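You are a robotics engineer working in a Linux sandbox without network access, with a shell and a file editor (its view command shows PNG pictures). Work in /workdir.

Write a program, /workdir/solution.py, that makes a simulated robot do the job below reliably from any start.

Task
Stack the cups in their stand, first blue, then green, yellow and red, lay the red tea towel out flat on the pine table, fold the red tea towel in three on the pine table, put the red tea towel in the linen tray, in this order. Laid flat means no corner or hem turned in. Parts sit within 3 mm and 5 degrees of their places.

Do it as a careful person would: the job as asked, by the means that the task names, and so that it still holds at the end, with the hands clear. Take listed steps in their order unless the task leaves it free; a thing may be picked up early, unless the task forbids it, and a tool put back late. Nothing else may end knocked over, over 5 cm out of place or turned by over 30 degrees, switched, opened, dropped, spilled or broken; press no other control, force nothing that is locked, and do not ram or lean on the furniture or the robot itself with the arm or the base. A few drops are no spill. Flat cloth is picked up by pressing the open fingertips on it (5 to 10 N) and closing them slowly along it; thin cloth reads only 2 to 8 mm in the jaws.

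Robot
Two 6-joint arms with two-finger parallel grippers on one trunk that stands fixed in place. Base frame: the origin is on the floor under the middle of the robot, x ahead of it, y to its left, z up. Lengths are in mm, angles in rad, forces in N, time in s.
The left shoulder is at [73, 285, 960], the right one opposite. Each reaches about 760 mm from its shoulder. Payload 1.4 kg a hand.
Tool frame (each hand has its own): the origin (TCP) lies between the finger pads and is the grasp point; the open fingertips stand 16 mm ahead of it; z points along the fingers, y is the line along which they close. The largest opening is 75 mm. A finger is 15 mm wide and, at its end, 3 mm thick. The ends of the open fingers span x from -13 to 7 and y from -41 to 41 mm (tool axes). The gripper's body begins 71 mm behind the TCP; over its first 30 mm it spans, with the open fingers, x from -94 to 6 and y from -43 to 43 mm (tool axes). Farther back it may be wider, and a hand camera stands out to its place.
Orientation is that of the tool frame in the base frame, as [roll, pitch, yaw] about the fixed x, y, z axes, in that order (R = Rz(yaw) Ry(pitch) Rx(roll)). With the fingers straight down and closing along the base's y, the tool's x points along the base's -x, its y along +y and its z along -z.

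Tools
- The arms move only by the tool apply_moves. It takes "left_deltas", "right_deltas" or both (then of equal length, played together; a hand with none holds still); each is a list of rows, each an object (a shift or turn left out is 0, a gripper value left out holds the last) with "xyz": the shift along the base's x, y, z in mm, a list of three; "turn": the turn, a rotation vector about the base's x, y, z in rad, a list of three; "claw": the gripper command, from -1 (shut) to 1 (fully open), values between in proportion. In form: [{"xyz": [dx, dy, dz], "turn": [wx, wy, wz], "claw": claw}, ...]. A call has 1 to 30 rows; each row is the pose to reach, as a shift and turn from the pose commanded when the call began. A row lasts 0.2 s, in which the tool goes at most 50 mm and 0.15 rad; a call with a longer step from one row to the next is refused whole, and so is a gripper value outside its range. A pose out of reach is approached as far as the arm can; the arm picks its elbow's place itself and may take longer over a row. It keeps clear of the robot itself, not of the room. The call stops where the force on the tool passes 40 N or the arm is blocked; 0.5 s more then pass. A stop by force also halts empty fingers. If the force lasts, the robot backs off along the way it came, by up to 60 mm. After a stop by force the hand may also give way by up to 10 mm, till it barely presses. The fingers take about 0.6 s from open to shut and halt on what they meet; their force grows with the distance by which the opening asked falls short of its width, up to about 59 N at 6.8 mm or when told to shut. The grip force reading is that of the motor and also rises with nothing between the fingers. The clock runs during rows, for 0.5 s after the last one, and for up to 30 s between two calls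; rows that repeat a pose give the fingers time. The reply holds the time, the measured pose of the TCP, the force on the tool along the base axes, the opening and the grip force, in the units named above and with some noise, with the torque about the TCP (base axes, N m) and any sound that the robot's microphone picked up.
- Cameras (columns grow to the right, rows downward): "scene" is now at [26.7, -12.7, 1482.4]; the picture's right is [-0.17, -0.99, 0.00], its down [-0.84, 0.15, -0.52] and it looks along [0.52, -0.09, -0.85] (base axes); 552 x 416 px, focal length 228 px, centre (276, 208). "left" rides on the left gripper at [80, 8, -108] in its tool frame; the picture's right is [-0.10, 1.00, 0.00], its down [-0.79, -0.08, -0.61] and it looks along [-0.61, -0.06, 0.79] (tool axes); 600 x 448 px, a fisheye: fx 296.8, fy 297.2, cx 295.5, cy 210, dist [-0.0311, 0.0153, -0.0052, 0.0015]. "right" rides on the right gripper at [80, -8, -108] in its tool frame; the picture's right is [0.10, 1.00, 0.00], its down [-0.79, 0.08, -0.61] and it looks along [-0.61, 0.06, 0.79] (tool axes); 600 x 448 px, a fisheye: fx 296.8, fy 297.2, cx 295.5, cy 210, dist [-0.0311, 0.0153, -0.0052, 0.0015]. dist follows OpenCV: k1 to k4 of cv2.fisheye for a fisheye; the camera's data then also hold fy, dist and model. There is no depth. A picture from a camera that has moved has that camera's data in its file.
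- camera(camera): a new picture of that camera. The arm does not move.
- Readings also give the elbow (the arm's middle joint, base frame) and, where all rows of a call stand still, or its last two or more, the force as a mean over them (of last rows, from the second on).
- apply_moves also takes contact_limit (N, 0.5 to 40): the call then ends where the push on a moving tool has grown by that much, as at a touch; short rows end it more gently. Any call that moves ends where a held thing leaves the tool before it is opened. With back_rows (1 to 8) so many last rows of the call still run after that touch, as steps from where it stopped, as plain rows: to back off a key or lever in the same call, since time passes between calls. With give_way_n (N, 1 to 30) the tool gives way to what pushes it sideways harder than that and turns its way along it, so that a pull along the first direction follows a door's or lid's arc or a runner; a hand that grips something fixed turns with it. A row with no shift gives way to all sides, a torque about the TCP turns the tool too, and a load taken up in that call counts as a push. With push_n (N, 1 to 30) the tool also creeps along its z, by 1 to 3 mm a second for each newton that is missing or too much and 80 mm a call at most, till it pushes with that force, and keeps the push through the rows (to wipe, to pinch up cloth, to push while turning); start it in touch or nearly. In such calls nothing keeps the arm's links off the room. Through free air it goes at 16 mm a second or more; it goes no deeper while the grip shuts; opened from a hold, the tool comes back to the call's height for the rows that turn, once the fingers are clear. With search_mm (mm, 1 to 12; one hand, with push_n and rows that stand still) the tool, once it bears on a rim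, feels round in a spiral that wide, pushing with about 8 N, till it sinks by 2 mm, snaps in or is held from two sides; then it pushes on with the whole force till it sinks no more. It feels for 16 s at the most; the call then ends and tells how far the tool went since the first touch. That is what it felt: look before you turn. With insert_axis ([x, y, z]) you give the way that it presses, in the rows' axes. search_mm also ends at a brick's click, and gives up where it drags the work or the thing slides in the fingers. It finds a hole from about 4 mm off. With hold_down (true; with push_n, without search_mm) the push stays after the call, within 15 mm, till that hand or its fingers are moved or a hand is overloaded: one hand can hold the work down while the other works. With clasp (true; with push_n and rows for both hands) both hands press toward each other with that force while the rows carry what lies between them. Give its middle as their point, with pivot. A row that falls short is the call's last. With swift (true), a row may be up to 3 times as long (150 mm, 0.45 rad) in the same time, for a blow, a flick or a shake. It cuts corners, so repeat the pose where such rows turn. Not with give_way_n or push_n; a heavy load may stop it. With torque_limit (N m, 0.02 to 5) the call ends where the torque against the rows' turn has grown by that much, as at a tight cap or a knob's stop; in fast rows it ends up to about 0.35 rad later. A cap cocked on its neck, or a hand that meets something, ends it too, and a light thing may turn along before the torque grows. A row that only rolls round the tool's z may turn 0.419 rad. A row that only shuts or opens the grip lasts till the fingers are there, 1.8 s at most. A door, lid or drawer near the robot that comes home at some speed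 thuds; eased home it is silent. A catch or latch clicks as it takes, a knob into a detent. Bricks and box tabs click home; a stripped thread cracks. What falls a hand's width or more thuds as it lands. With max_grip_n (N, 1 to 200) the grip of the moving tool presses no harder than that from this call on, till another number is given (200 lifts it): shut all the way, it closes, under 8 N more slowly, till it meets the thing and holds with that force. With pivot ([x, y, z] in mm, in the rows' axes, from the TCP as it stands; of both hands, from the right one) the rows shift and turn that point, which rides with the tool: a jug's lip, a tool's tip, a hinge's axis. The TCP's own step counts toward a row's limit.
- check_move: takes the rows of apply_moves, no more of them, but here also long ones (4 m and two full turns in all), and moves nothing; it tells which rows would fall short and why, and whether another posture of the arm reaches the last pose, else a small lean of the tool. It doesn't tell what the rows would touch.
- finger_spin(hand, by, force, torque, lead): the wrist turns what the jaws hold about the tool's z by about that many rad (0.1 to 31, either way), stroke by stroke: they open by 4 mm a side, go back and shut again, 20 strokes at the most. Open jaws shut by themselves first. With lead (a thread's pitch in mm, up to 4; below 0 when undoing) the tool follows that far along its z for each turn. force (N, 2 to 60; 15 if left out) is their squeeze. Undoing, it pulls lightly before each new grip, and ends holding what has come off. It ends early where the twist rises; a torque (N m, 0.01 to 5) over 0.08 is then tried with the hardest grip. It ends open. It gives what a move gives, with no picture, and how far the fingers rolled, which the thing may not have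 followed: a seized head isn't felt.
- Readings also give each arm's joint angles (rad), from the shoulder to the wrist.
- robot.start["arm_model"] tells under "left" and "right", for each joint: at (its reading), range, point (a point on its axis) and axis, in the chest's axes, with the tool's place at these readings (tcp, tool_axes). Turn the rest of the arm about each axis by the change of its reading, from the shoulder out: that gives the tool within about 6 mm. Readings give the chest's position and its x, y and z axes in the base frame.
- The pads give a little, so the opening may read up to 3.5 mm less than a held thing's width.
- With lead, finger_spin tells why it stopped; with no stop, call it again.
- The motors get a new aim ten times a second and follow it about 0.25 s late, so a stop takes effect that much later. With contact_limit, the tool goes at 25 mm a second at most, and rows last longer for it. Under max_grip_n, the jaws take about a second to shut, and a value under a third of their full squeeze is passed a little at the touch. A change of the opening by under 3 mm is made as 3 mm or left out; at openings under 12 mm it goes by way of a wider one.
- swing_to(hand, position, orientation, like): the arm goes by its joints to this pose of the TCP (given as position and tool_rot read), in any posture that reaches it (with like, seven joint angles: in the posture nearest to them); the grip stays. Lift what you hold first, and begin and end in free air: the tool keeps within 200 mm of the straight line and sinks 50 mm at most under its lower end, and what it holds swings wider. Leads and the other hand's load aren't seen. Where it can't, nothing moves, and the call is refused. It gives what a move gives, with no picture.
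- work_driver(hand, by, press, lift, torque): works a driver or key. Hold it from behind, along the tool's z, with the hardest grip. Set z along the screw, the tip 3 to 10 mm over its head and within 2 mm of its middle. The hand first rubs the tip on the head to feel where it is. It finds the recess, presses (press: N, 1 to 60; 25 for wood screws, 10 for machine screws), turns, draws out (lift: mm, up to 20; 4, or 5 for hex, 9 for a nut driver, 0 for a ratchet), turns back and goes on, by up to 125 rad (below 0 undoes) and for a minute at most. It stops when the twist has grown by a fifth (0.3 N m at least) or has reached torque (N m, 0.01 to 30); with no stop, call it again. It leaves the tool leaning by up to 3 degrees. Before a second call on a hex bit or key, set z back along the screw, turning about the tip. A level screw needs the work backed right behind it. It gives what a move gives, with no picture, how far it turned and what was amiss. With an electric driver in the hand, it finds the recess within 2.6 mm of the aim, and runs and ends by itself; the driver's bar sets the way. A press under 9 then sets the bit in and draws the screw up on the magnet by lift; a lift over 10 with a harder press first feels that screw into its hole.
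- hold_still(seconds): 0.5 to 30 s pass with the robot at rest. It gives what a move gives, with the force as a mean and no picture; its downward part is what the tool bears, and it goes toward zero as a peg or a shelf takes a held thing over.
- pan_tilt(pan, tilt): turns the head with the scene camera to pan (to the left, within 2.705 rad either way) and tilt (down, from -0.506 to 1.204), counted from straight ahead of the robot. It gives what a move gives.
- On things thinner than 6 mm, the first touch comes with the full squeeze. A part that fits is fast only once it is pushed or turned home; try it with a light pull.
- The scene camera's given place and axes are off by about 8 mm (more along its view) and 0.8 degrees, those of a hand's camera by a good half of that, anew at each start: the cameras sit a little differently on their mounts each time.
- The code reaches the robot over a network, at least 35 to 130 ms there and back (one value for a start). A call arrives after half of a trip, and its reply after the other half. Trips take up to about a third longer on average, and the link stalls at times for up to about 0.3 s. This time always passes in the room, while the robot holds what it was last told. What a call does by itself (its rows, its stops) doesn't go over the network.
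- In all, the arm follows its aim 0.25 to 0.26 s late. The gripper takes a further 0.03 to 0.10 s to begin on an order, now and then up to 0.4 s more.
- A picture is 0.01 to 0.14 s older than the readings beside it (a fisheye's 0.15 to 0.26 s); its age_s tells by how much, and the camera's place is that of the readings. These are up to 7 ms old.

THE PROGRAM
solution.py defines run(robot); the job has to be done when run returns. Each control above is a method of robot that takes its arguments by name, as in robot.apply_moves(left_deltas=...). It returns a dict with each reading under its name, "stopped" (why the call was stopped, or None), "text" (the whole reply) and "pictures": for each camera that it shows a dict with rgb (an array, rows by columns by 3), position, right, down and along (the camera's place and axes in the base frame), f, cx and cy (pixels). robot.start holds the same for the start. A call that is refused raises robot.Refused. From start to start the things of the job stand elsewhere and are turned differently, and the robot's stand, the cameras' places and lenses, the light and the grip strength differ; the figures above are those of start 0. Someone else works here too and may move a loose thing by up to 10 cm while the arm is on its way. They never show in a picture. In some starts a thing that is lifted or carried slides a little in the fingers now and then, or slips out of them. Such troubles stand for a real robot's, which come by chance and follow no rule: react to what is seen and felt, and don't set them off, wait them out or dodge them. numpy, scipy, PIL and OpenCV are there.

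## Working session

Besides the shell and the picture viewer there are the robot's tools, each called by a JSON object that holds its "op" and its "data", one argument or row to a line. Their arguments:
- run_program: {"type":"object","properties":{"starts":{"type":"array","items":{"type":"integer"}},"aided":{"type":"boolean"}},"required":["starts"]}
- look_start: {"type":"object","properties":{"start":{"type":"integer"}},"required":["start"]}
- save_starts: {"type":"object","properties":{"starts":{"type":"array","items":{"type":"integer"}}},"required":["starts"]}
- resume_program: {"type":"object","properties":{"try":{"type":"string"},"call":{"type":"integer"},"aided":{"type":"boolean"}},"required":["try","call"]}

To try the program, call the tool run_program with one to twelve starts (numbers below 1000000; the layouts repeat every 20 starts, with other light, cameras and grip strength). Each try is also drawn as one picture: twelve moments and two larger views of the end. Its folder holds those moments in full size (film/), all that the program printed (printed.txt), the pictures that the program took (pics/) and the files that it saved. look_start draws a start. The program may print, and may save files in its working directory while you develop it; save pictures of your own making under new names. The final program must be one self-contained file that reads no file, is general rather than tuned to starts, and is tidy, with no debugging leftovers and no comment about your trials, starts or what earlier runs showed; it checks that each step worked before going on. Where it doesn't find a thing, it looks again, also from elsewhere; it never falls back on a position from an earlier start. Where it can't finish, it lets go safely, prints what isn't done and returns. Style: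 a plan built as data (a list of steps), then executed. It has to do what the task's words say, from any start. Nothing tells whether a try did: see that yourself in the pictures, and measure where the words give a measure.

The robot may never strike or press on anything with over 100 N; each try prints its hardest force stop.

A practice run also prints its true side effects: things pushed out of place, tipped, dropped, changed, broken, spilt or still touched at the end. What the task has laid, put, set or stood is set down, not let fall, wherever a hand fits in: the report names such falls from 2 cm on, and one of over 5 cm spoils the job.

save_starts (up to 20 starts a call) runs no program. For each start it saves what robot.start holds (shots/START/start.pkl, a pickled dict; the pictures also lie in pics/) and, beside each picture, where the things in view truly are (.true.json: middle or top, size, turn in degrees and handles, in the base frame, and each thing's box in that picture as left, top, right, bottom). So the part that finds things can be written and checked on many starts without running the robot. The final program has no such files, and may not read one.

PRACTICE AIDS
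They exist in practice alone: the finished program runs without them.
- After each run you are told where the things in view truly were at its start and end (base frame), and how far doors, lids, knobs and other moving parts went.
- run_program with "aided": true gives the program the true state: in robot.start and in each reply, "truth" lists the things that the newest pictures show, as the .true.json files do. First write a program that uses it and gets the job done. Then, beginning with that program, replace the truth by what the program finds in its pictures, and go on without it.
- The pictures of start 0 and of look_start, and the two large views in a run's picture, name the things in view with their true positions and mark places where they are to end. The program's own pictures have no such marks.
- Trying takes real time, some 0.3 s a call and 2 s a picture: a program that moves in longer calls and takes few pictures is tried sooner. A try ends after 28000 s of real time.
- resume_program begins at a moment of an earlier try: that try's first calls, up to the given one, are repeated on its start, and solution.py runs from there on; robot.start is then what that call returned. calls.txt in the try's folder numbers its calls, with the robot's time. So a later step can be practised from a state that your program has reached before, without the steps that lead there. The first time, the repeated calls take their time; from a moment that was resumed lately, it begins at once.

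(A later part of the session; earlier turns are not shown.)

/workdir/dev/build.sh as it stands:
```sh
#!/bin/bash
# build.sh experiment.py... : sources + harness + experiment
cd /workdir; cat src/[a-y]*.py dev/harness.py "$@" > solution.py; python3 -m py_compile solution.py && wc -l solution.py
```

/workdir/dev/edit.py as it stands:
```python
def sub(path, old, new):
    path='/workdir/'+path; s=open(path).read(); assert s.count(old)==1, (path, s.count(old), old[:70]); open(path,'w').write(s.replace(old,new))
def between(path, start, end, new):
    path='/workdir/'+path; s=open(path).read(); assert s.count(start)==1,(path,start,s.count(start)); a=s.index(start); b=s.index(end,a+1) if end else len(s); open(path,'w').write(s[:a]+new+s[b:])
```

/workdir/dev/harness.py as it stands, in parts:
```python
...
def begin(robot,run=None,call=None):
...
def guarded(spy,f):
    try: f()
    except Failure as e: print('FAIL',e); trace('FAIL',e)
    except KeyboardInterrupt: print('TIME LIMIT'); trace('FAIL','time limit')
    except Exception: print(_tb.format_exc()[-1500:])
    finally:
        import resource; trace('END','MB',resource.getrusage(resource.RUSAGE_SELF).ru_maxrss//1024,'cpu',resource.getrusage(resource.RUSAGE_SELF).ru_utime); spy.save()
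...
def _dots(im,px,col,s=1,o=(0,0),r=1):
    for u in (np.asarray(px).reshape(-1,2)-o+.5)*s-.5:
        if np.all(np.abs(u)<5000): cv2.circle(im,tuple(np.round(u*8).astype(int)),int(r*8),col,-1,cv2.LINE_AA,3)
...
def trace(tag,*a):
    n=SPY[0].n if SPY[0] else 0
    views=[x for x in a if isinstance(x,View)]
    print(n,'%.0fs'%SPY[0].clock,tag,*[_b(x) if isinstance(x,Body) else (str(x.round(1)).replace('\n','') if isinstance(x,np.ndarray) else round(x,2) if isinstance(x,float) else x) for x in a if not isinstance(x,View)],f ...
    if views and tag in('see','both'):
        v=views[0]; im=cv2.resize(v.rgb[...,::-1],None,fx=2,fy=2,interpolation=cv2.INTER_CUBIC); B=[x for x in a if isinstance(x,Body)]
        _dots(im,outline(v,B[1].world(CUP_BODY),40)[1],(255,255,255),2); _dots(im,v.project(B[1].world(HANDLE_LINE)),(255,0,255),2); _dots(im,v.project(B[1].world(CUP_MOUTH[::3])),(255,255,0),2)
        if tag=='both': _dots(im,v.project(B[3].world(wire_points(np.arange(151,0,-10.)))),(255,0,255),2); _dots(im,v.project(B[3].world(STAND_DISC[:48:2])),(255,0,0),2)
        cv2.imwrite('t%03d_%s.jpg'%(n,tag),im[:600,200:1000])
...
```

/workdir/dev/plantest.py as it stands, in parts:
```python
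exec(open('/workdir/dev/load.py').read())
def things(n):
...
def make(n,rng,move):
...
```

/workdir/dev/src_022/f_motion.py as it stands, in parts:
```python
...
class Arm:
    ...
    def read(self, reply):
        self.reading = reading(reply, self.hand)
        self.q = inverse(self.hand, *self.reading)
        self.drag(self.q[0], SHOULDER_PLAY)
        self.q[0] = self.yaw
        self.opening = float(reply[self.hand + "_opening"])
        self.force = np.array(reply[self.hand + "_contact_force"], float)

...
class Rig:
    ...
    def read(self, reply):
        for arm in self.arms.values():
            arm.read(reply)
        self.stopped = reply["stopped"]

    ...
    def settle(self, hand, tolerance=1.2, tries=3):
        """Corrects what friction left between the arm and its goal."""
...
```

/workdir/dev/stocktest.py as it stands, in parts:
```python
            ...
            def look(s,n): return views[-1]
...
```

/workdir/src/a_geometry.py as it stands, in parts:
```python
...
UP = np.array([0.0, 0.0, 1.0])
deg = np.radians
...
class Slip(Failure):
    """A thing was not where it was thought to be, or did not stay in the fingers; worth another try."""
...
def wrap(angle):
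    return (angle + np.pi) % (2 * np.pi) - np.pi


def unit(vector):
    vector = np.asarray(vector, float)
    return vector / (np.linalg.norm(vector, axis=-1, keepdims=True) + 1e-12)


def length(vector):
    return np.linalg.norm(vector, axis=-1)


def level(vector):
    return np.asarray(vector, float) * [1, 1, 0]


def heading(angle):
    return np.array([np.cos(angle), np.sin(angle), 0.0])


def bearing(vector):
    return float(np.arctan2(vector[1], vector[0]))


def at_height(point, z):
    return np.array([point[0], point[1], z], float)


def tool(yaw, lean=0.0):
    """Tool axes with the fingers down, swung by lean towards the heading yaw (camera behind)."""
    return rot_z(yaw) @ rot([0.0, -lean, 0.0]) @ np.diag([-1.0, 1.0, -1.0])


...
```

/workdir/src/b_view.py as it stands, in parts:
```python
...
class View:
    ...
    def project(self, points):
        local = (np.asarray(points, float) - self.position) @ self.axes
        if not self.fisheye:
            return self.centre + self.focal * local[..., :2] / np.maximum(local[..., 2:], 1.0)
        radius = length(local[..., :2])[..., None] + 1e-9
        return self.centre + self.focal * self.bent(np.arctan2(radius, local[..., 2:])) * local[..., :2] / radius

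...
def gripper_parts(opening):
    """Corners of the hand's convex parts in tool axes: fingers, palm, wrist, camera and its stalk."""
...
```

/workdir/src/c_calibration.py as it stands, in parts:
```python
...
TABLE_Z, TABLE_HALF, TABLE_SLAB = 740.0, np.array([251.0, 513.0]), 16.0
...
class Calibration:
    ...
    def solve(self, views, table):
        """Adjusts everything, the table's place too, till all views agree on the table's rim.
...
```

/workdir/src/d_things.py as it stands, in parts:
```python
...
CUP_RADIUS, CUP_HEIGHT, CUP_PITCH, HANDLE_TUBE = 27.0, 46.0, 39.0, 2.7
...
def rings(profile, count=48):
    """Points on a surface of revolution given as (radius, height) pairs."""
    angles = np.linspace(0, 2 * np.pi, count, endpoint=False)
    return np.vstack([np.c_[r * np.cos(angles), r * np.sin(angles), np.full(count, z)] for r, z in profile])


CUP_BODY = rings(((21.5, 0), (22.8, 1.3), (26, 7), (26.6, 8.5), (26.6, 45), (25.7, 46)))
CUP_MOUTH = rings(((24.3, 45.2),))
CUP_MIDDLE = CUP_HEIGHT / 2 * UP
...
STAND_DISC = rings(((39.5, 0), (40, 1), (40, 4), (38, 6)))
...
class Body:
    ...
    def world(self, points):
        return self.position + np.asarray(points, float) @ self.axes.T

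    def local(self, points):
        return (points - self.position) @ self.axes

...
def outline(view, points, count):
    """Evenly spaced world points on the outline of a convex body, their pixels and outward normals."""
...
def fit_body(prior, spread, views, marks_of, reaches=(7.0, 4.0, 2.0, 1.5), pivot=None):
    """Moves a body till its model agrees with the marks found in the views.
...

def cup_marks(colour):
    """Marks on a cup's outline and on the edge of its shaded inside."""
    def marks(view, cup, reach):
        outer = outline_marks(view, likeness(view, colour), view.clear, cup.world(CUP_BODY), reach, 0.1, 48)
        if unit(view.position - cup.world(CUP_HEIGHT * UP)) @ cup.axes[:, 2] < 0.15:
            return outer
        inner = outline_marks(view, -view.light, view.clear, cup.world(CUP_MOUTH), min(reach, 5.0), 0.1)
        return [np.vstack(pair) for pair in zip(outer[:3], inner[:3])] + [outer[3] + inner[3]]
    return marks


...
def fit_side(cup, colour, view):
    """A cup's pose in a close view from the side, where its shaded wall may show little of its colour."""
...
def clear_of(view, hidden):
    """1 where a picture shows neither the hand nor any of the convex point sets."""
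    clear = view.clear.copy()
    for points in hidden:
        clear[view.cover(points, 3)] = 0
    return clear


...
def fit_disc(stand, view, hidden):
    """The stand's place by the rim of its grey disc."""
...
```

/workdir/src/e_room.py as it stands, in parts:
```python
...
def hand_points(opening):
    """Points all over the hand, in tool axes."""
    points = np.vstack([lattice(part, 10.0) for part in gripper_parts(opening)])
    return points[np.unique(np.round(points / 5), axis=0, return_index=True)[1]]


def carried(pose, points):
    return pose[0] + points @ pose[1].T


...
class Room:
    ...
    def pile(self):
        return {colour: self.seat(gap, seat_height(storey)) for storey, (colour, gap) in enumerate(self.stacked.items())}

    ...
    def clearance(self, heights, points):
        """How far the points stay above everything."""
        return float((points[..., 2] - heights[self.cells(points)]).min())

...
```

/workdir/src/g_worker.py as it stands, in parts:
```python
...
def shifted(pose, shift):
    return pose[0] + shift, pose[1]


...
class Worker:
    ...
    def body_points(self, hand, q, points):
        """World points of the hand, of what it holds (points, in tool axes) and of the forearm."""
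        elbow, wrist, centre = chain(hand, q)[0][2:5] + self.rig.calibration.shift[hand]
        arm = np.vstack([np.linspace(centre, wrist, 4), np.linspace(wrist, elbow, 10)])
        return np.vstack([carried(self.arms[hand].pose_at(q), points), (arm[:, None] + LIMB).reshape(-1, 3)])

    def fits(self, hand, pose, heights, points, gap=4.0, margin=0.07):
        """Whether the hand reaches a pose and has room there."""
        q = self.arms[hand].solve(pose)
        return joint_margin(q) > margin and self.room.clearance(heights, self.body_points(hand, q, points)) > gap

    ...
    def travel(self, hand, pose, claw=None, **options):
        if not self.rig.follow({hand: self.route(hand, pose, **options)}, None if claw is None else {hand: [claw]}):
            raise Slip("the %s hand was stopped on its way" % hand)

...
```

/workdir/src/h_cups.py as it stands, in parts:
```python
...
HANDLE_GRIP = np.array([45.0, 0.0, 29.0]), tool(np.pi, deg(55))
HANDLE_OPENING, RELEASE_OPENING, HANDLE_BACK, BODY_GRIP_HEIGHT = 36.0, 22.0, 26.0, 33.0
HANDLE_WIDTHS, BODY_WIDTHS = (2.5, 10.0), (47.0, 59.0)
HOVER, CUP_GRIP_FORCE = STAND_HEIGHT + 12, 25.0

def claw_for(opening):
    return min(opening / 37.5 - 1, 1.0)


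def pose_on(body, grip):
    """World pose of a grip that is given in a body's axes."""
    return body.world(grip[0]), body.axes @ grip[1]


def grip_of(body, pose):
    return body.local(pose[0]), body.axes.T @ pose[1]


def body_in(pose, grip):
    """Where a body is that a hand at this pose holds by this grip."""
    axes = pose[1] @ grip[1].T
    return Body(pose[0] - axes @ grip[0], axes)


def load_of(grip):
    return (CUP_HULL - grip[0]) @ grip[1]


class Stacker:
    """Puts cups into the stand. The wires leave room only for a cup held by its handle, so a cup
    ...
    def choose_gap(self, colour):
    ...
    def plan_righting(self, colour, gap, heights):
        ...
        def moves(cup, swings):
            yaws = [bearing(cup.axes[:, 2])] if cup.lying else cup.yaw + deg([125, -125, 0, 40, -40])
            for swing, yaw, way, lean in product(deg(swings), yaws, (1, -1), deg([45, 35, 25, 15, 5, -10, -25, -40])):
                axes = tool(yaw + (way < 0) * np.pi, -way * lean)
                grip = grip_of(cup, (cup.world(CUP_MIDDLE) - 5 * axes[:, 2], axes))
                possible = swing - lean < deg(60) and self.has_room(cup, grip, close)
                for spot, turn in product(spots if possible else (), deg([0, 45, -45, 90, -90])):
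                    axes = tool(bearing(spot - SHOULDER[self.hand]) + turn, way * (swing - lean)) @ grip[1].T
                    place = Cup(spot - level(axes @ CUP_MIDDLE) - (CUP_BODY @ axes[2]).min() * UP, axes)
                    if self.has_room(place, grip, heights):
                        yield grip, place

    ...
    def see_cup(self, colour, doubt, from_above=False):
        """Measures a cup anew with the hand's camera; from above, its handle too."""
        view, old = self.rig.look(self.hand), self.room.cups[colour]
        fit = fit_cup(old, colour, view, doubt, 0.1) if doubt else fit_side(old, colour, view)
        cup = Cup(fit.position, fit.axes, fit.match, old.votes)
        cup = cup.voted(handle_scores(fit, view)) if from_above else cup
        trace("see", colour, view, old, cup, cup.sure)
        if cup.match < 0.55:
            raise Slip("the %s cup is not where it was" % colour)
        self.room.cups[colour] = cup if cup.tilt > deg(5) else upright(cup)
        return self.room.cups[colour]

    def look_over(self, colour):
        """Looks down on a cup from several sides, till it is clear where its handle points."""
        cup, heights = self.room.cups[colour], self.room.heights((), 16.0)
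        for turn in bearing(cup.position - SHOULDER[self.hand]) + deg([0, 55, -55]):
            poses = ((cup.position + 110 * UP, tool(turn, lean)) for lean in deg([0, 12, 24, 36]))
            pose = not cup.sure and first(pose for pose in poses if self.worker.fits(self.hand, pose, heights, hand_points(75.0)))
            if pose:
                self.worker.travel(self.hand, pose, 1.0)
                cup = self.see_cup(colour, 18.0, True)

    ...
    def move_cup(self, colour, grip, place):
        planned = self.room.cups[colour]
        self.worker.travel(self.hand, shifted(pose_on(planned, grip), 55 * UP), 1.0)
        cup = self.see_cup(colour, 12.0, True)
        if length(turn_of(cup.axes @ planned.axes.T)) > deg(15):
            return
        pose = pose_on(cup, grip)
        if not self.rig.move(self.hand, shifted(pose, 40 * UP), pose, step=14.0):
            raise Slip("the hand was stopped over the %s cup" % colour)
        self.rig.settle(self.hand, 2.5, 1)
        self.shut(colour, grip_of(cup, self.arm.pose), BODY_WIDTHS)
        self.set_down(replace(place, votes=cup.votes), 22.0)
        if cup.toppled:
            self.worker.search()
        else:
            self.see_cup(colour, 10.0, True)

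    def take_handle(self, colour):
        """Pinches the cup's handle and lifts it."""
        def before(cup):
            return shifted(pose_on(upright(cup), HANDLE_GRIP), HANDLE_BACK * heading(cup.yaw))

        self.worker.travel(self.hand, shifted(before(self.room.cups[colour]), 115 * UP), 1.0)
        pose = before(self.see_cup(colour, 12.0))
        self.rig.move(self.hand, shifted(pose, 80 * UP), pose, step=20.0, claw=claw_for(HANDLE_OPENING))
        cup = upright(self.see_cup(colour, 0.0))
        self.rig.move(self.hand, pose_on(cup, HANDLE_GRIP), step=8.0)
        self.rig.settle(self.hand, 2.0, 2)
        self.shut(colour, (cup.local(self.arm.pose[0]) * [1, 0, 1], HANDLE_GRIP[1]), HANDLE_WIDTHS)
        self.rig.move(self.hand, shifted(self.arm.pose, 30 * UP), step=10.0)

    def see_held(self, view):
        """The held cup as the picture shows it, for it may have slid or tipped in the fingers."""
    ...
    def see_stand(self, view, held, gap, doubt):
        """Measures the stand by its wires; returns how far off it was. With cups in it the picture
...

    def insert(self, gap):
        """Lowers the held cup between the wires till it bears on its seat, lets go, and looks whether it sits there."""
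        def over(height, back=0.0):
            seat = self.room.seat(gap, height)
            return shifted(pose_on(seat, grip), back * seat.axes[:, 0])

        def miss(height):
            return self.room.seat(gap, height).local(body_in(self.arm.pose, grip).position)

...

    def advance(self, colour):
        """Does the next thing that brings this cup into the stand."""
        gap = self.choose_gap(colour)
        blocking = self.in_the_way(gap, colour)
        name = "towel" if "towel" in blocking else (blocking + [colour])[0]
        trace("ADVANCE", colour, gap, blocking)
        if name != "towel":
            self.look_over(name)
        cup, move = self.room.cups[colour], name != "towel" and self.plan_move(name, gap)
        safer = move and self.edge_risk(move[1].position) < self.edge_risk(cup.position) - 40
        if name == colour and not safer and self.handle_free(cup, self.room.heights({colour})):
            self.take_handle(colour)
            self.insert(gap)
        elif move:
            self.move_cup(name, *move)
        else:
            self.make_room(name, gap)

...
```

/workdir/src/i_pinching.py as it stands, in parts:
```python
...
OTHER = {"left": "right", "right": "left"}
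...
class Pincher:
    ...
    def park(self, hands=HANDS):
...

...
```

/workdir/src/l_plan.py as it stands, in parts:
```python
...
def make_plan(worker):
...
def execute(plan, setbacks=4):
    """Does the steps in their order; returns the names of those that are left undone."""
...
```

```bash
cd /workdir; cat > /tmp/ed1.py <<'E'
import sys; sys.path.insert(0,'/workdir/dev')
from edit import *
sub('src/h_cups.py','deg([45, 35, 25, 15, 5, -10, -25, -40])','deg([45, 35, 25, 15, 5, -10, -25, -40, -52])')
sub('src/h_cups.py','if cup.match < 0.55:\n            raise Slip("the %s cup is not where','if cup.match < (0.55 if doubt else 0.35):\n            raise Slip("the %s cup is not where')
sub('src/h_cups.py','self.see_cup(colour, 18.0, True)','self.see_cup(colour, 24.0, True)')
sub('src/h_cups.py','cup = self.see_cup(colour, 12.0, True)','cup = self.see_cup(colour, 20.0, True)')
sub('src/h_cups.py','before(self.see_cup(colour, 12.0))','before(self.see_cup(colour, 20.0))')
sub('src/h_cups.py','self.see_cup(colour, 10.0, True)','self.see_cup(colour, 20.0, True)')
sub('src/d_things.py','CUP_MOUTH =','CUP_WALL = rings(((26.6, 7.5), (26.6, 45), (25.7, 46)))\nCUP_MOUTH =')
sub('src/d_things.py','def cup_marks(colour):','def cup_marks(colour, shape=CUP_BODY):')
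sub('src/d_things.py','view.clear, cup.world(CUP_BODY), reach, 0.1, 48)\n        if unit','view.clear, cup.world(shape), reach, 0.1, 48)\n        if unit')
sub('src/h_cups.py','HOVER, CUP_GRIP_FORCE =','CAMERA_PLACE, CAMERA_ALONG = np.array([80.0, 0.0, -108.0]), np.array([-0.61, 0.0, 0.79])\nHOVER, CUP_GRIP_FORCE =')
between('src/h_cups.py','    def insert(','    def advance(','''    def lookout(self, gap):
        """A pose from which the other hand's camera sees the pile's sides between the wires,
        as near and as square to the gap as it can; or None."""
        room, hand = self.room, OTHER[self.hand]
        seat, heights, low = room.seat(gap, self.next_seat - 20), room.heights((), 16.0), room.heights({"stand"}, 20.0)
        busy = self.worker.body_points(self.hand, self.arm.solve(pose_on(room.seat(gap, HOVER), HANDLE_GRIP)), hand_points(20.0))
        sights = sorted((distance / np.sin(turn) ** 2 + height / 2, distance, seat.yaw + np.pi - turn, height)
                        for distance, turn, height in product(range(260, 600, 30), deg([114, 66, 125, 55, 45, 35]), (160, 220, 280)))
        for (_, distance, way, height), lean, toe in product(sights, deg([35, 50, 62]), deg([22, -22])):
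            axes, camera = tool(way + toe, lean), at_height(seat.position - distance * heading(way), TABLE_Z + height)
            pose = camera - axes @ CAMERA_PLACE, axes
            if (unit(seat.position - camera) @ axes @ CAMERA_ALONG > np.cos(deg(37))
                    and room.clearance(low, np.linspace(camera, seat.position + 25 * UP, 40)) > 0
                    and self.worker.fits(hand, pose, heights, hand_points(20.0), 10.0)
                    and cdist(carried(pose, hand_points(20.0)[::4]), busy[::4]).min() > 70):
                return pose
        return None

    def see_from_side(self, gap, colour, cup, shape=CUP_BODY):
        """How a cup sits over its seat, as the other hand's camera shows both in one picture.
        Along that camera's line of sight the cup is taken to be where it was thought to be."""
        view, seat = self.rig.look(OTHER[self.hand]), self.room.seat(gap, self.next_seat)
        view.clear = clear_of(view, [carried(self.arm.pose, part) for part in gripper_parts(self.arm.opening)[:5]])
        seen = fit_body(cup, np.r_[6.0, 6.0, 5.0, 0.05, 0.05, 1e-4], [view], cup_marks(colour, shape), (14.0, 7.0, 3.0, 1.5), CUP_MIDDLE)
        view.position = view.position + cup.world(CUP_MIDDLE) - seen.world(CUP_MIDDLE)
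        hidden = [cup.world(shape)]
        if self.room.stacked:
            name, model = list(self.room.pile().items())[-1]
            view.clear = clear_of(view, hidden)
            below = fit_body(model, np.r_[5.0, 2.0, 4.0, 0.02, 0.02, 1e-4], [view], cup_marks(name, CUP_WALL), (10.0, 5.0, 3.0, 1.5), CUP_HEIGHT * UP)
            off = below.world(CUP_HEIGHT * UP) - model.world(CUP_HEIGHT * UP)
        else:
            model = self.room.seat(gap, 0)
            below = fit_disc(model, view, hidden)
            off = below.position - model.position
        ray = unit(seat.position - view.position)
        off = seat.axes.T @ (off - ray * (off @ seat.axes[:, 1]) / (ray @ seat.axes[:, 1]))
        trace("side", colour, view, cup, seen, model, below, off, np.degrees(seat.axes.T @ np.cross(UP, seen.axes[:, 2])))
        return off, seen.match, below.match

    def insert(self, gap):
        """Lowers the held cup between the wires till it bears on its seat, lets go, and looks whether it sits there."""
        def over(height, back=0.0):
            seat = self.room.seat(gap, height + rise)
            return shifted(pose_on(seat, grip), back * seat.axes[:, 0])

        def miss(height):
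            return self.room.seat(gap, height + rise).local(body_in(self.arm.pose, grip).position)

        def watch():
            off, seen, below = self.see_from_side(gap, colour, body_in(self.arm.pose, grip))
            if min(seen, below) < 0.4:
                return rise
            self.room.stand = replace(self.room.stand, position=self.room.seat(gap, 0).world([off[0], 0, 0]))
            return off[2]

        (colour, grip, _), lowest, rise = self.held, self.next_seat, 0.0
        self.worker.travel(self.hand, over(HOVER + 10), without={colour}, load=load_of(grip))
        lookout = self.lookout(gap)
        trace("LOOKOUT", lookout and lookout[0])
        if lookout:
            self.worker.travel(OTHER[self.hand], lookout, -0.9)
        for doubt in (9.0, 6.0, 3.0):
            view = self.rig.look(self.hand)
            held = self.see_held(view)
            off = self.see_stand(view, held, gap, doubt)
            grip = grip_of(held, view.tool)
            if lookout:
                watch()
            aside = self.room.seat(gap, 0).local(held.position)[:2]
            self.rig.move(self.hand, over(HOVER), step=8.0)
            if length(aside) < 3.5:
                break
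        for height in sorted({max(HOVER - 40, lowest + 15), lowest + 15}, reverse=True):
            moved = self.rig.move(self.hand, over(height), step=9.0)
            trace("lower", height, miss(height), self.arm.force)
            if not moved or length(miss(height)) > 7.5 or self.arm.opening < HANDLE_WIDTHS[0]:
                self.rig.move(self.hand, over(HOVER + 10), step=9.0, free=False)
                raise Slip("the %s cup does not go into the stand" % colour)
        self.rig.look(self.hand)
        if lookout:
            rise = watch()
        self.rig.move(self.hand, over(lowest + 10), step=4.0)
        self.rig.settle(self.hand, 1.0, 2)
        trace("lower", lowest + 10, miss(lowest + 10), self.arm.force)
        height = lowest + 1
        self.rig.move(self.hand, over(height), step=4.0, free=False)
        trace("lower", height, miss(height), self.arm.force)
        if lookout:
            self.see_from_side(gap, colour, body_in(self.arm.pose, grip), CUP_WALL)
        self.held = None
        self.worker.grip(self.hand, claw_for(RELEASE_OPENING))
        if lookout:
            self.see_from_side(gap, colour, self.room.seat(gap, lowest + rise), CUP_WALL)
        self.rig.move(self.hand, over(height, HANDLE_BACK), over(lowest + 60, HANDLE_BACK + 20), step=12.0)
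        view, seat = self.rig.look(self.hand), self.room.seat(gap, lowest)
        if lookout:
            self.see_from_side(gap, colour, self.room.seat(gap, lowest + rise), CUP_WALL)
        cup = fit_side(seat, colour, view)
        trace("see", colour, view, seat, cup, seat.local(cup.position))
        self.rig.move(self.hand, over(HOVER + 10, HANDLE_BACK + 20), step=20.0, claw=1.0)
        if cup.match < 0.25 or abs(cup.position[2] - seat.position[2]) > 8:
            raise Slip("the %s cup is not seen on its seat" % colour)
        self.room.stacked[colour] = gap
        del self.room.cups[colour]

''')
sub('dev/harness.py',"    if views and tag in('see','both'):","""    if views and tag=='side':
        v=views[0]; B=[x for x in a if isinstance(x,Body)]; c=np.round(v.project((B[0].position+B[2].position)/2+20*UP)).astype(int); o=np.clip(c-[70,100],0,[460,248])
        im=cv2.resize(v.rgb[o[1]:o[1]+200,o[0]:o[0]+140,::-1],None,fx=3,fy=3,interpolation=cv2.INTER_CUBIC); cup=replace(B[1],position=B[1].position+B[0].world(CUP_MIDDLE)-B[1].world(CUP_MIDDLE))
        _dots(im,outline(v,cup.world(CUP_BODY),30)[1],(255,255,255),3,o); _dots(im,outline(v,B[3].world(CUP_WALL if B[2].position[2]>742 else STAND_DISC),30)[1],(255,0,255),3,o)
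        cv2.imwrite('t%03d_side.jpg'%n,im[::-1,::-1])
    if views and tag in('see','both'):""")
E
python3 /tmp/ed1.py; cat > dev/e16.py <<'E'
def run(robot):
    spy,w=begin(robot); spy.limit=800
    def f():
        print('undone',execute(make_plan(w)[:5])); w.park(); w.rig.look('scene')
    guarded(spy,f)
E
cat > dev/lookout.py <<'E'
src=open('/workdir/dev/plantest.py').read().split("class Dry")[0]; exec(src)
move=sys.argv[1].strip('-'); rng=np.random.default_rng(int(sys.argv[2]))
for n in range(20):
    w=next(filter(None,(make(n+k,rng,move) for k in (0,20,40))),None)
    if not w: print(n,'incomplete'); continue
    s=Stacker(w,None)
    try: gap=s.choose_gap('blue')
    except Failure: print(n,'unreachable'); continue
    print(n,w.room.stand.position[:2].round(),end=' ')
    for c in ('blue','red'):
        t=time.time(); p=s.lookout(gap)
        if p: cam=carried(p,CAMERA_PLACE); d=w.room.stand.position-cam; print('d %.0f h %.0f phi %.0f lean %.0f'%(length(level(d)),-d[2],np.degrees(wrap(w.room.seat(gap,0).yaw+np.pi-bearing(d))),np.degrees(np.arccos(-p[1][2,2]))),'%.1fs'%(time.time()-t),end=' | ')
        else: print(None,'%.1fs'%(time.time()-t),end=' | ')
        for k in ('blue','green','yellow'): w.room.stacked[k]=gap; w.room.cups.pop(k,None)
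    print()
E
python3 dev/lookout.py - 0; python3 dev/lookout.py stand 1
```

```text
0 [ 656. -487.] None 0.2s | None 0.2s | 
1 [ 584. -292.] d 290 h 160 phi 66 lean 50 0.1s | d 260 h 160 phi 66 lean 62 0.1s | 
2 [ 507. -183.] None 0.1s | d 260 h 160 phi 114 lean 50 0.1s | 
3 [ 585. -213.] d 290 h 160 phi 66 lean 35 0.1s | d 260 h 160 phi 66 lean 50 0.1s | 
4 [ 653. -339.] d 410 h 160 phi 66 lean 50 0.1s | d 350 h 160 phi 66 lean 62 0.1s | 
5 [ 583. -280.] d 290 h 160 phi 66 lean 35 0.1s | d 260 h 160 phi 66 lean 50 0.1s | 
6 [ 649. -268.] d 410 h 160 phi 55 lean 50 0.1s | d 350 h 160 phi 55 lean 62 0.1s | 
7 [ 619. -316.] d 320 h 160 phi 66 lean 50 0.1s | d 260 h 160 phi 66 lean 62 0.1s | 
8 [ 548. -327.] d 290 h 160 phi 66 lean 50 0.1s | d 260 h 160 phi 66 lean 62 0.1s | 
9 [ 539. -207.] d 290 h 160 phi 66 lean 35 0.1s | d 260 h 160 phi 66 lean 50 0.1s | 
10 [ 608. -219.] d 290 h 160 phi 66 lean 35 0.1s | d 260 h 160 phi 114 lean 62 0.1s | 
11 [ 675. -100.] d 290 h 160 phi 55 lean 50 0.1s | d 290 h 160 phi 66 lean 62 0.1s | 
12 [ 591. -405.] d 500 h 160 phi 45 lean 50 0.1s | d 440 h 160 phi 45 lean 62 0.1s | 
13 [ 613. -238.] d 350 h 160 phi 55 lean 50 0.1s | d 290 h 160 phi 55 lean 62 0.1s | 
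14 [ 601. -275.] d 290 h 160 phi 66 lean 50 0.1s | d 260 h 160 phi 66 lean 50 0.1s | 
15 [ 598. -401.] d 410 h 160 phi 114 lean 50 0.1s | d 350 h 160 phi 114 lean 62 0.1s | 
16 [ 527. -200.] d 260 h 160 phi 114 lean 35 0.1s | d 260 h 160 phi 114 lean 35 0.1s | 
17 [ 572. -366.] d 380 h 220 phi 114 lean 35 0.1s | d 290 h 160 phi 114 lean 62 0.1s | 
18 [ 599. -246.] d 350 h 160 phi 66 lean 50 0.1s | d 290 h 160 phi 66 lean 62 0.1s | 
19 [ 723. -147.] d 290 h 160 phi 66 lean 50 0.1s | d 260 h 160 phi 66 lean 62 0.1s | 
0 unreachable
1 [ 535. -334.] d 320 h 160 phi 55 lean 50 0.1s | d 350 h 160 phi 66 lean 62 0.1s | 
2 [ 536. -231.] d 290 h 220 phi 66 lean 35 0.1s | d 260 h 160 phi 66 lean 50 0.1s | 
3 [ 620. -304.] d 320 h 160 phi 66 lean 50 0.1s | d 260 h 160 phi 66 lean 62 0.1s | 
4 [ 565. -384.] d 440 h 160 phi 55 lean 50 0.1s | d 380 h 160 phi 55 lean 62 0.1s | 
5 [ 548. -359.] d 350 h 160 phi 45 lean 50 0.1s | d 380 h 160 phi 55 lean 62 0.1s | 
6 [ 710. -239.] d 500 h 160 phi 66 lean 62 0.1s | d 350 h 160 phi 55 lean 62 0.1s | 
7 [ 600. -243.] d 290 h 160 phi 114 lean 50 0.1s | d 260 h 160 phi 114 lean 62 0.1s | 
8 [ 591. -254.] d 320 h 220 phi 66 lean 35 0.1s | d 260 h 160 phi 66 lean 50 0.1s | 
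9 [ 579. -239.] d 290 h 160 phi 66 lean 50 0.1s | d 260 h 160 phi 66 lean 50 0.1s | 
10 [ 585. -155.] d 290 h 160 phi 66 lean 35 0.1s | d 260 h 160 phi 66 lean 50 0.1s | 
11 [679. -43.] d 290 h 160 phi 66 lean 50 0.1s | d 260 h 160 phi 66 lean 50 0.1s | 
12 [ 660. -406.] d 500 h 160 phi 35 lean 62 0.1s | d 470 h 160 phi 35 lean 62 0.2s | 
13 [ 613. -279.] d 290 h 160 phi 66 lean 50 0.1s | d 260 h 160 phi 66 lean 62 0.1s | 
14 [ 589. -196.] d 290 h 280 phi 66 lean 35 0.1s | d 260 h 160 phi 114 lean 62 0.1s | 
15 [ 634. -319.] d 320 h 160 phi 66 lean 50 0.1s | d 290 h 160 phi 66 lean 62 0.1s | 
16 [ 458. -164.] d 290 h 160 phi 66 lean 35 0.1s | d 260 h 160 phi 66 lean 50 0.1s | 
17 [ 636. -380.] d 500 h 160 phi 55 lean 62 0.1s | d 500 h 160 phi 55 lean 62 0.1s | 
18 [ 613. -175.] d 290 h 160 phi 66 lean 35 0.1s | d 260 h 160 phi 66 lean 50 0.1s | 
19 [ 713. -104.] d 320 h 220 phi 66 lean 35 0.1s | d 260 h 160 phi 66 lean 50 0.1s | 
```

```bash
cd /workdir; sed -i 's/range(260, 600, 30), deg(\[114, 66, 125, 55, 45, 35\]), (160, 220, 280))/range(260, 660, 30), deg([114, 66, 125, 55, 45, 35]), (160, 220, 280))/; s/room.heights({"stand"}, 20.0)/room.heights({"stand"}, 4.0)/' src/h_cups.py; python3 dev/lookout.py - 0 | head -3; dev/build.sh dev/e16.py
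```

```text
0 [ 656. -487.] d 650 h 160 phi 35 lean 62 0.2s | d 650 h 160 phi 35 lean 62 0.2s | 
1 [ 584. -292.] d 290 h 160 phi 66 lean 50 0.1s | d 260 h 160 phi 66 lean 62 0.1s | 
2 [ 507. -183.] d 290 h 280 phi 66 lean 35 0.1s | d 260 h 160 phi 114 lean 50 0.1s | 
2812 solution.py
```

{"op": "run_program", "data": {
  "starts": [160,161,162,164,166,172],
  "aided": true
}}

```text
start 160: the program ran to its end; ended at 456 s after 257 calls; force stops 1, the hardest at 40 N; side effects: none; picture: runs/040_start160/film.png
truly, at the start (base frame, mm): wire cup stand middle [656.0, -487.0, 815.0], turned 39.0 degrees; stacking cup middle [338.0, -213.0, 763.0], turned 86.0 degrees; stacking cup middle [354.0, -429.0, 771.0], turned -179.0 degrees; stacking cup middle [563.0, -304.0, 763.0], turned -60.0 degrees; stacking cup middle [480.0, -477.0, 771.0], turned -153.0 degrees; red tea towel middle [451.0, -102.0, 758.0], its own corners [[479.0, -13.0, 745.0], [389.0, -134.0, 741.0], [410.0, -197.0, 757.0], [550.0, -56.0, 742.0]], 22% lying open; linen tray top [480.0, 245.0, 746.0], turned -90.0 degrees; draining board middle [419.0, -491.0, 744.0], turned -99.0 degrees; linen tray middle [480.0, 245.0, 757.0], turned -90.0 degrees
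truly, at the end (base frame, mm): wire cup stand middle [656.0, -486.0, 815.0], turned 39.0 degrees; stacking cup middle [650.0, -479.0, 769.0], turned 128.0 degrees; stacking cup middle [650.0, -478.0, 808.0], turned 128.0 degrees; stacking cup middle [650.0, -478.0, 847.0], turned 127.0 degrees; stacking cup middle [649.0, -478.0, 886.0], turned 128.0 degrees; red tea towel middle [451.0, -102.0, 758.0], its own corners [[479.0, -13.0, 745.0], [389.0, -134.0, 741.0], [410.0, -197.0, 757.0], [550.0, -56.0, 742.0]], 22% lying open; pine table top [514.0, -120.0, 740.0], turned -90.0 degrees; linen tray top [480.0, 245.0, 746.0], turned -90.0 degrees; door lever middle [189.0, 672.0, 1021.0], turned to -0.0 degrees (shut 0.0, open 40.0); draining board middle [419.0, -491.0, 744.0], turned -99.0 degrees; linen tray middle [480.0, 245.0, 757.0], turned -90.0 degrees; door middle [-100.0, 672.0, 999.0], turned to 0.0 degrees (shut 0.0, open 100.0)
truly, parts that move: door lever turns from 0 (shut) to 40 (open) degrees: -0 at the start, -0 to -0 on the way, -0 at the end; door turns from 0 (shut) to 100 (open) degrees: 0 at the start, 0 to 0 on the way, 0 at the end
undone []

start 161: the program ran to its end; ended at 355 s after 200 calls; force stops 0; side effects: none; picture: runs/040_start161/film.png
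truly, at the start (base frame, mm): wire cup stand middle [584.0, -292.0, 815.0], turned -85.0 degrees; stacking cup middle [560.0, -541.0, 763.0], turned 75.0 degrees; stacking cup middle [360.0, -438.0, 771.0], turned -97.0 degrees; stacking cup middle [348.0, -219.0, 763.0], turned -78.0 degrees; stacking cup middle [417.0, -575.0, 771.0], turned -61.0 degrees; red tea towel middle [453.0, -111.0, 760.0], its own corners [[510.0, -26.0, 741.0], [383.0, -110.0, 742.0], [388.0, -172.0, 771.0], [549.0, -113.0, 743.0]], 19% lying open; pine table top [514.0, -120.0, 740.0], turned -90.0 degrees; linen tray top [480.0, 245.0, 746.0], turned -90.0 degrees; linen tray middle [480.0, 245.0, 757.0], turned -90.0 degrees; draining board middle [399.0, -489.0, 744.0], turned -97.0 degrees
truly, at the end (base frame, mm): wire cup stand middle [584.0, -291.0, 815.0], turned -86.0 degrees; stacking cup middle [575.0, -292.0, 769.0], turned -177.0 degrees; stacking cup middle [576.0, -292.0, 808.0], turned -178.0 degrees; stacking cup middle [575.0, -292.0, 847.0], turned -177.0 degrees; stacking cup middle [574.0, -290.0, 886.0], turned -177.0 degrees; red tea towel middle [453.0, -111.0, 760.0], its own corners [[510.0, -26.0, 741.0], [383.0, -110.0, 742.0], [388.0, -172.0, 771.0], [549.0, -113.0, 743.0]], 19% lying open; pine table top [514.0, -120.0, 740.0], turned -90.0 degrees; linen tray top [480.0, 245.0, 746.0], turned -90.0 degrees; draining board middle [399.0, -489.0, 744.0], turned -97.0 degrees; linen tray middle [480.0, 245.0, 757.0], turned -90.0 degrees; door middle [-100.0, 672.0, 999.0], turned to 0.0 degrees (shut 0.0, open 100.0)
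truly, parts that move: door lever turns from 0 (shut) to 40 (open) degrees: -0 at the start, -0 to -0 on the way, -0 at the end; door turns from 0 (shut) to 100 (open) degrees: 0 at the start, 0 to 0 on the way, 0 at the end
undone []

start 162: the program ran to its end; ended at 333 s after 197 calls; force stops 0; side effects: none; picture: runs/040_start162/film.png
truly, at the start (base frame, mm): wire cup stand middle [507.0, -183.0, 815.0], turned 107.0 degrees; stacking cup middle [319.0, -455.0, 771.0], turned 127.0 degrees; stacking cup middle [600.0, -392.0, 763.0], turned -85.0 degrees; stacking cup middle [423.0, -471.0, 771.0], turned 23.0 degrees; stacking cup middle [335.0, -236.0, 763.0], turned 112.0 degrees; red tea towel middle [495.0, -53.0, 759.0], its own corners [[491.0, 53.0, 741.0], [442.0, -93.0, 742.0], [469.0, -147.0, 761.0], [581.0, -10.0, 741.0]], 19% lying open; pine table top [514.0, -20.0, 740.0], turned -90.0 degrees; linen tray top [480.0, 345.0, 746.0], turned -90.0 degrees; draining board middle [385.0, -407.0, 744.0], turned -94.0 degrees
truly, at the end (base frame, mm): wire cup stand middle [502.0, -185.0, 815.0], turned 101.0 degrees; stacking cup middle [491.0, -186.0, 769.0], turned -173.0 degrees; stacking cup middle [490.0, -188.0, 808.0], turned -167.0 degrees; stacking cup middle [490.0, -188.0, 847.0], turned -167.0 degrees; stacking cup middle [489.0, -188.0, 886.0], turned -167.0 degrees; red tea towel middle [495.0, -53.0, 759.0], its own corners [[491.0, 53.0, 741.0], [442.0, -93.0, 742.0], [469.0, -147.0, 761.0], [581.0, -10.0, 741.0]], 19% lying open; pine table top [514.0, -20.0, 740.0], turned -90.0 degrees; linen tray top [480.0, 345.0, 746.0], turned -90.0 degrees; draining board middle [385.0, -407.0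, 744.0], turned -94.0 degrees; linen tray middle [480.0, 345.0, 757.0], turned -90.0 degrees
truly, parts that move: door lever turns from 0 (shut) to 40 (open) degrees: -0 at the start, -0 to -0 on the way, -0 at the end
undone []

start 164: the program ran to its end; ended at 378 s after 222 calls; force stops 0; side effects: none; picture: runs/040_start164/film.png
truly, at the start (base frame, mm): wire cup stand middle [653.0, -339.0, 815.0], turned 175.0 degrees; stacking cup middle [337.0, -196.0, 763.0], turned 143.0 degrees; stacking cup middle [446.0, -375.0, 771.0], turned 102.0 degrees; stacking cup middle [488.0, -266.0, 766.0], turned 36.0 degrees; stacking cup middle [353.0, -466.0, 771.0], turned -88.0 degrees; red tea towel middle [476.0, -12.0, 760.0], its own corners [[496.0, 87.0, 741.0], [420.0, -32.0, 741.0], [436.0, -106.0, 757.0], [564.0, 36.0, 741.0]], 20% lying open; pine table top [514.0, -20.0, 740.0], turned -90.0 degrees; linen tray top [480.0, 345.0, 746.0], turned -90.0 degrees; draining board middle [388.0, -377.0, 744.0], turned -91.0 degrees; linen tray middle [480.0, 345.0, 757.0], turned -90.0 degrees
truly, at the end (base frame, mm): wire cup stand middle [659.0, -331.0, 815.0], turned 162.0 degrees; stacking cup middle [648.0, -327.0, 769.0], turned 161.0 degrees; stacking cup middle [649.0, -327.0, 808.0], turned 158.0 degrees; stacking cup middle [649.0, -327.0, 847.0], turned 164.0 degrees; stacking cup middle [650.0, -328.0, 886.0], turned 164.0 degrees; red tea towel middle [476.0, -12.0, 760.0], its own corners [[496.0, 87.0, 741.0], [420.0, -32.0, 741.0], [436.0, -106.0, 757.0], [564.0, 36.0, 741.0]], 20% lying open; pine table top [514.0, -20.0, 740.0], turned -90.0 degrees; linen tray top [480.0, 345.0, 746.0], turned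 -90.0 degrees; draining board middle [388.0, -377.0, 744.0], turned -91.0 degrees; linen tray middle [480.0, 345.0, 757.0], turned -90.0 degrees
truly, parts that move: door lever turns from 0 (shut) to 40 (open) degrees: -0 at the start, -0 to -0 on the way, -0 at the end
undone []

start 166: the program ran to its end; ended at 371 s after 224 calls; force stops 0; side effects: none; picture: runs/040_start166/film.png
truly, at the start (base frame, mm): wire cup stand middle [649.0, -268.0, 815.0], turned 66.0 degrees; stacking cup middle [502.0, -448.0, 769.0], turned -170.0 degrees; stacking cup middle [476.0, -196.0, 763.0], turned -94.0 degrees; stacking cup middle [365.0, -250.0, 763.0], turned 12.0 degrees; stacking cup middle [327.0, -461.0, 771.0], turned -47.0 degrees; red tea towel middle [455.0, 44.0, 759.0], its own corners [[442.0, 134.0, 741.0], [408.0, -15.0, 741.0], [466.0, -57.0, 771.0], [538.0, 122.0, 741.0]], 23% lying open; pine table top [514.0, -20.0, 740.0], turned -90.0 degrees; linen tray top [480.0, 345.0, 746.0], turned -90.0 degrees; draining board middle [394.0, -392.0, 744.0], turned -84.0 degrees; linen tray middle [480.0, 345.0, 757.0], turned -90.0 degrees
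truly, at the end (base frame, mm): wire cup stand middle [649.0, -268.0, 815.0], turned 66.0 degrees; stacking cup middle [641.0, -265.0, 769.0], turned 161.0 degrees; stacking cup middle [642.0, -267.0, 808.0], turned 161.0 degrees; stacking cup middle [642.0, -265.0, 847.0], turned 154.0 degrees; stacking cup middle [643.0, -264.0, 886.0], turned 154.0 degrees; red tea towel middle [455.0, 44.0, 759.0], its own corners [[442.0, 134.0, 741.0], [408.0, -15.0, 741.0], [466.0, -57.0, 771.0], [538.0, 122.0, 741.0]], 23% lying open; pine table top [514.0, -20.0, 740.0], turned -90.0 degrees; linen tray top [480.0, 345.0, 746.0], turned -90.0 degrees; draining board middle [394.0, -392.0, 744.0], turned -84.0 degrees; linen tray middle [480.0, 345.0, 757.0], turned -90.0 degrees
truly, parts that move: door lever turns from 0 (shut) to 40 (open) degrees: -0 at the start, -0 to -0 on the way, -0 at the end
undone []

start 172: the program ran to its end; ended at 676 s after 462 calls; force stops 0; side effects: none; picture: runs/040_start172/film.png
truly, at the start (base frame, mm): wire cup stand middle [591.0, -405.0, 815.0], turned -130.0 degrees; stacking cup middle [394.0, -457.0, 771.0], turned 178.0 degrees; stacking cup middle [433.0, -556.0, 763.0], turned -59.0 degrees; stacking cup middle [471.0, -247.0, 763.0], turned -6.0 degrees; stacking cup middle [268.0, -424.0, 771.0], turned -37.0 degrees; red tea towel middle [499.0, -63.0, 760.0], its own corners [[489.0, 31.0, 746.0], [443.0, -110.0, 742.0], [501.0, -166.0, 755.0], [566.0, -4.0, 741.0]], 22% lying open; pine table top [464.0, -70.0, 740.0], turned -90.0 degrees; linen tray top [430.0, 295.0, 746.0], turned -90.0 degrees; draining board middle [344.0, -424.0, 744.0], turned -90.0 degrees; linen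 tray middle [430.0, 295.0, 757.0], turned -90.0 degrees
truly, at the end (base frame, mm): wire cup stand middle [597.0, -409.0, 815.0], turned -135.0 degrees; stacking cup middle [591.0, -401.0, 769.0], turned 134.0 degrees; stacking cup middle [591.0, -402.0, 808.0], turned 137.0 degrees; stacking cup middle [591.0, -403.0, 847.0], turned 139.0 degrees; stacking cup middle [590.0, -403.0, 888.0], turned 143.0 degrees; red tea towel middle [499.0, -63.0, 760.0], its own corners [[489.0, 31.0, 746.0], [443.0, -110.0, 742.0], [501.0, -166.0, 755.0], [566.0, -4.0, 741.0]], 22% lying open; pine table top [464.0, -70.0, 740.0], turned -90.0 degrees; linen tray top [430.0, 295.0, 746.0], turned -90.0 degrees; draining board middle [344.0, -424.0, 744.0], turned -90.0 degrees; linen tray middle [430.0, 295.0, 757.0], turned -90.0 degrees
truly, parts that move: door lever turns from 0 (shut) to 40 (open) degrees: -0 at the start, -0 to -0 on the way, -0 at the end
undone []
```

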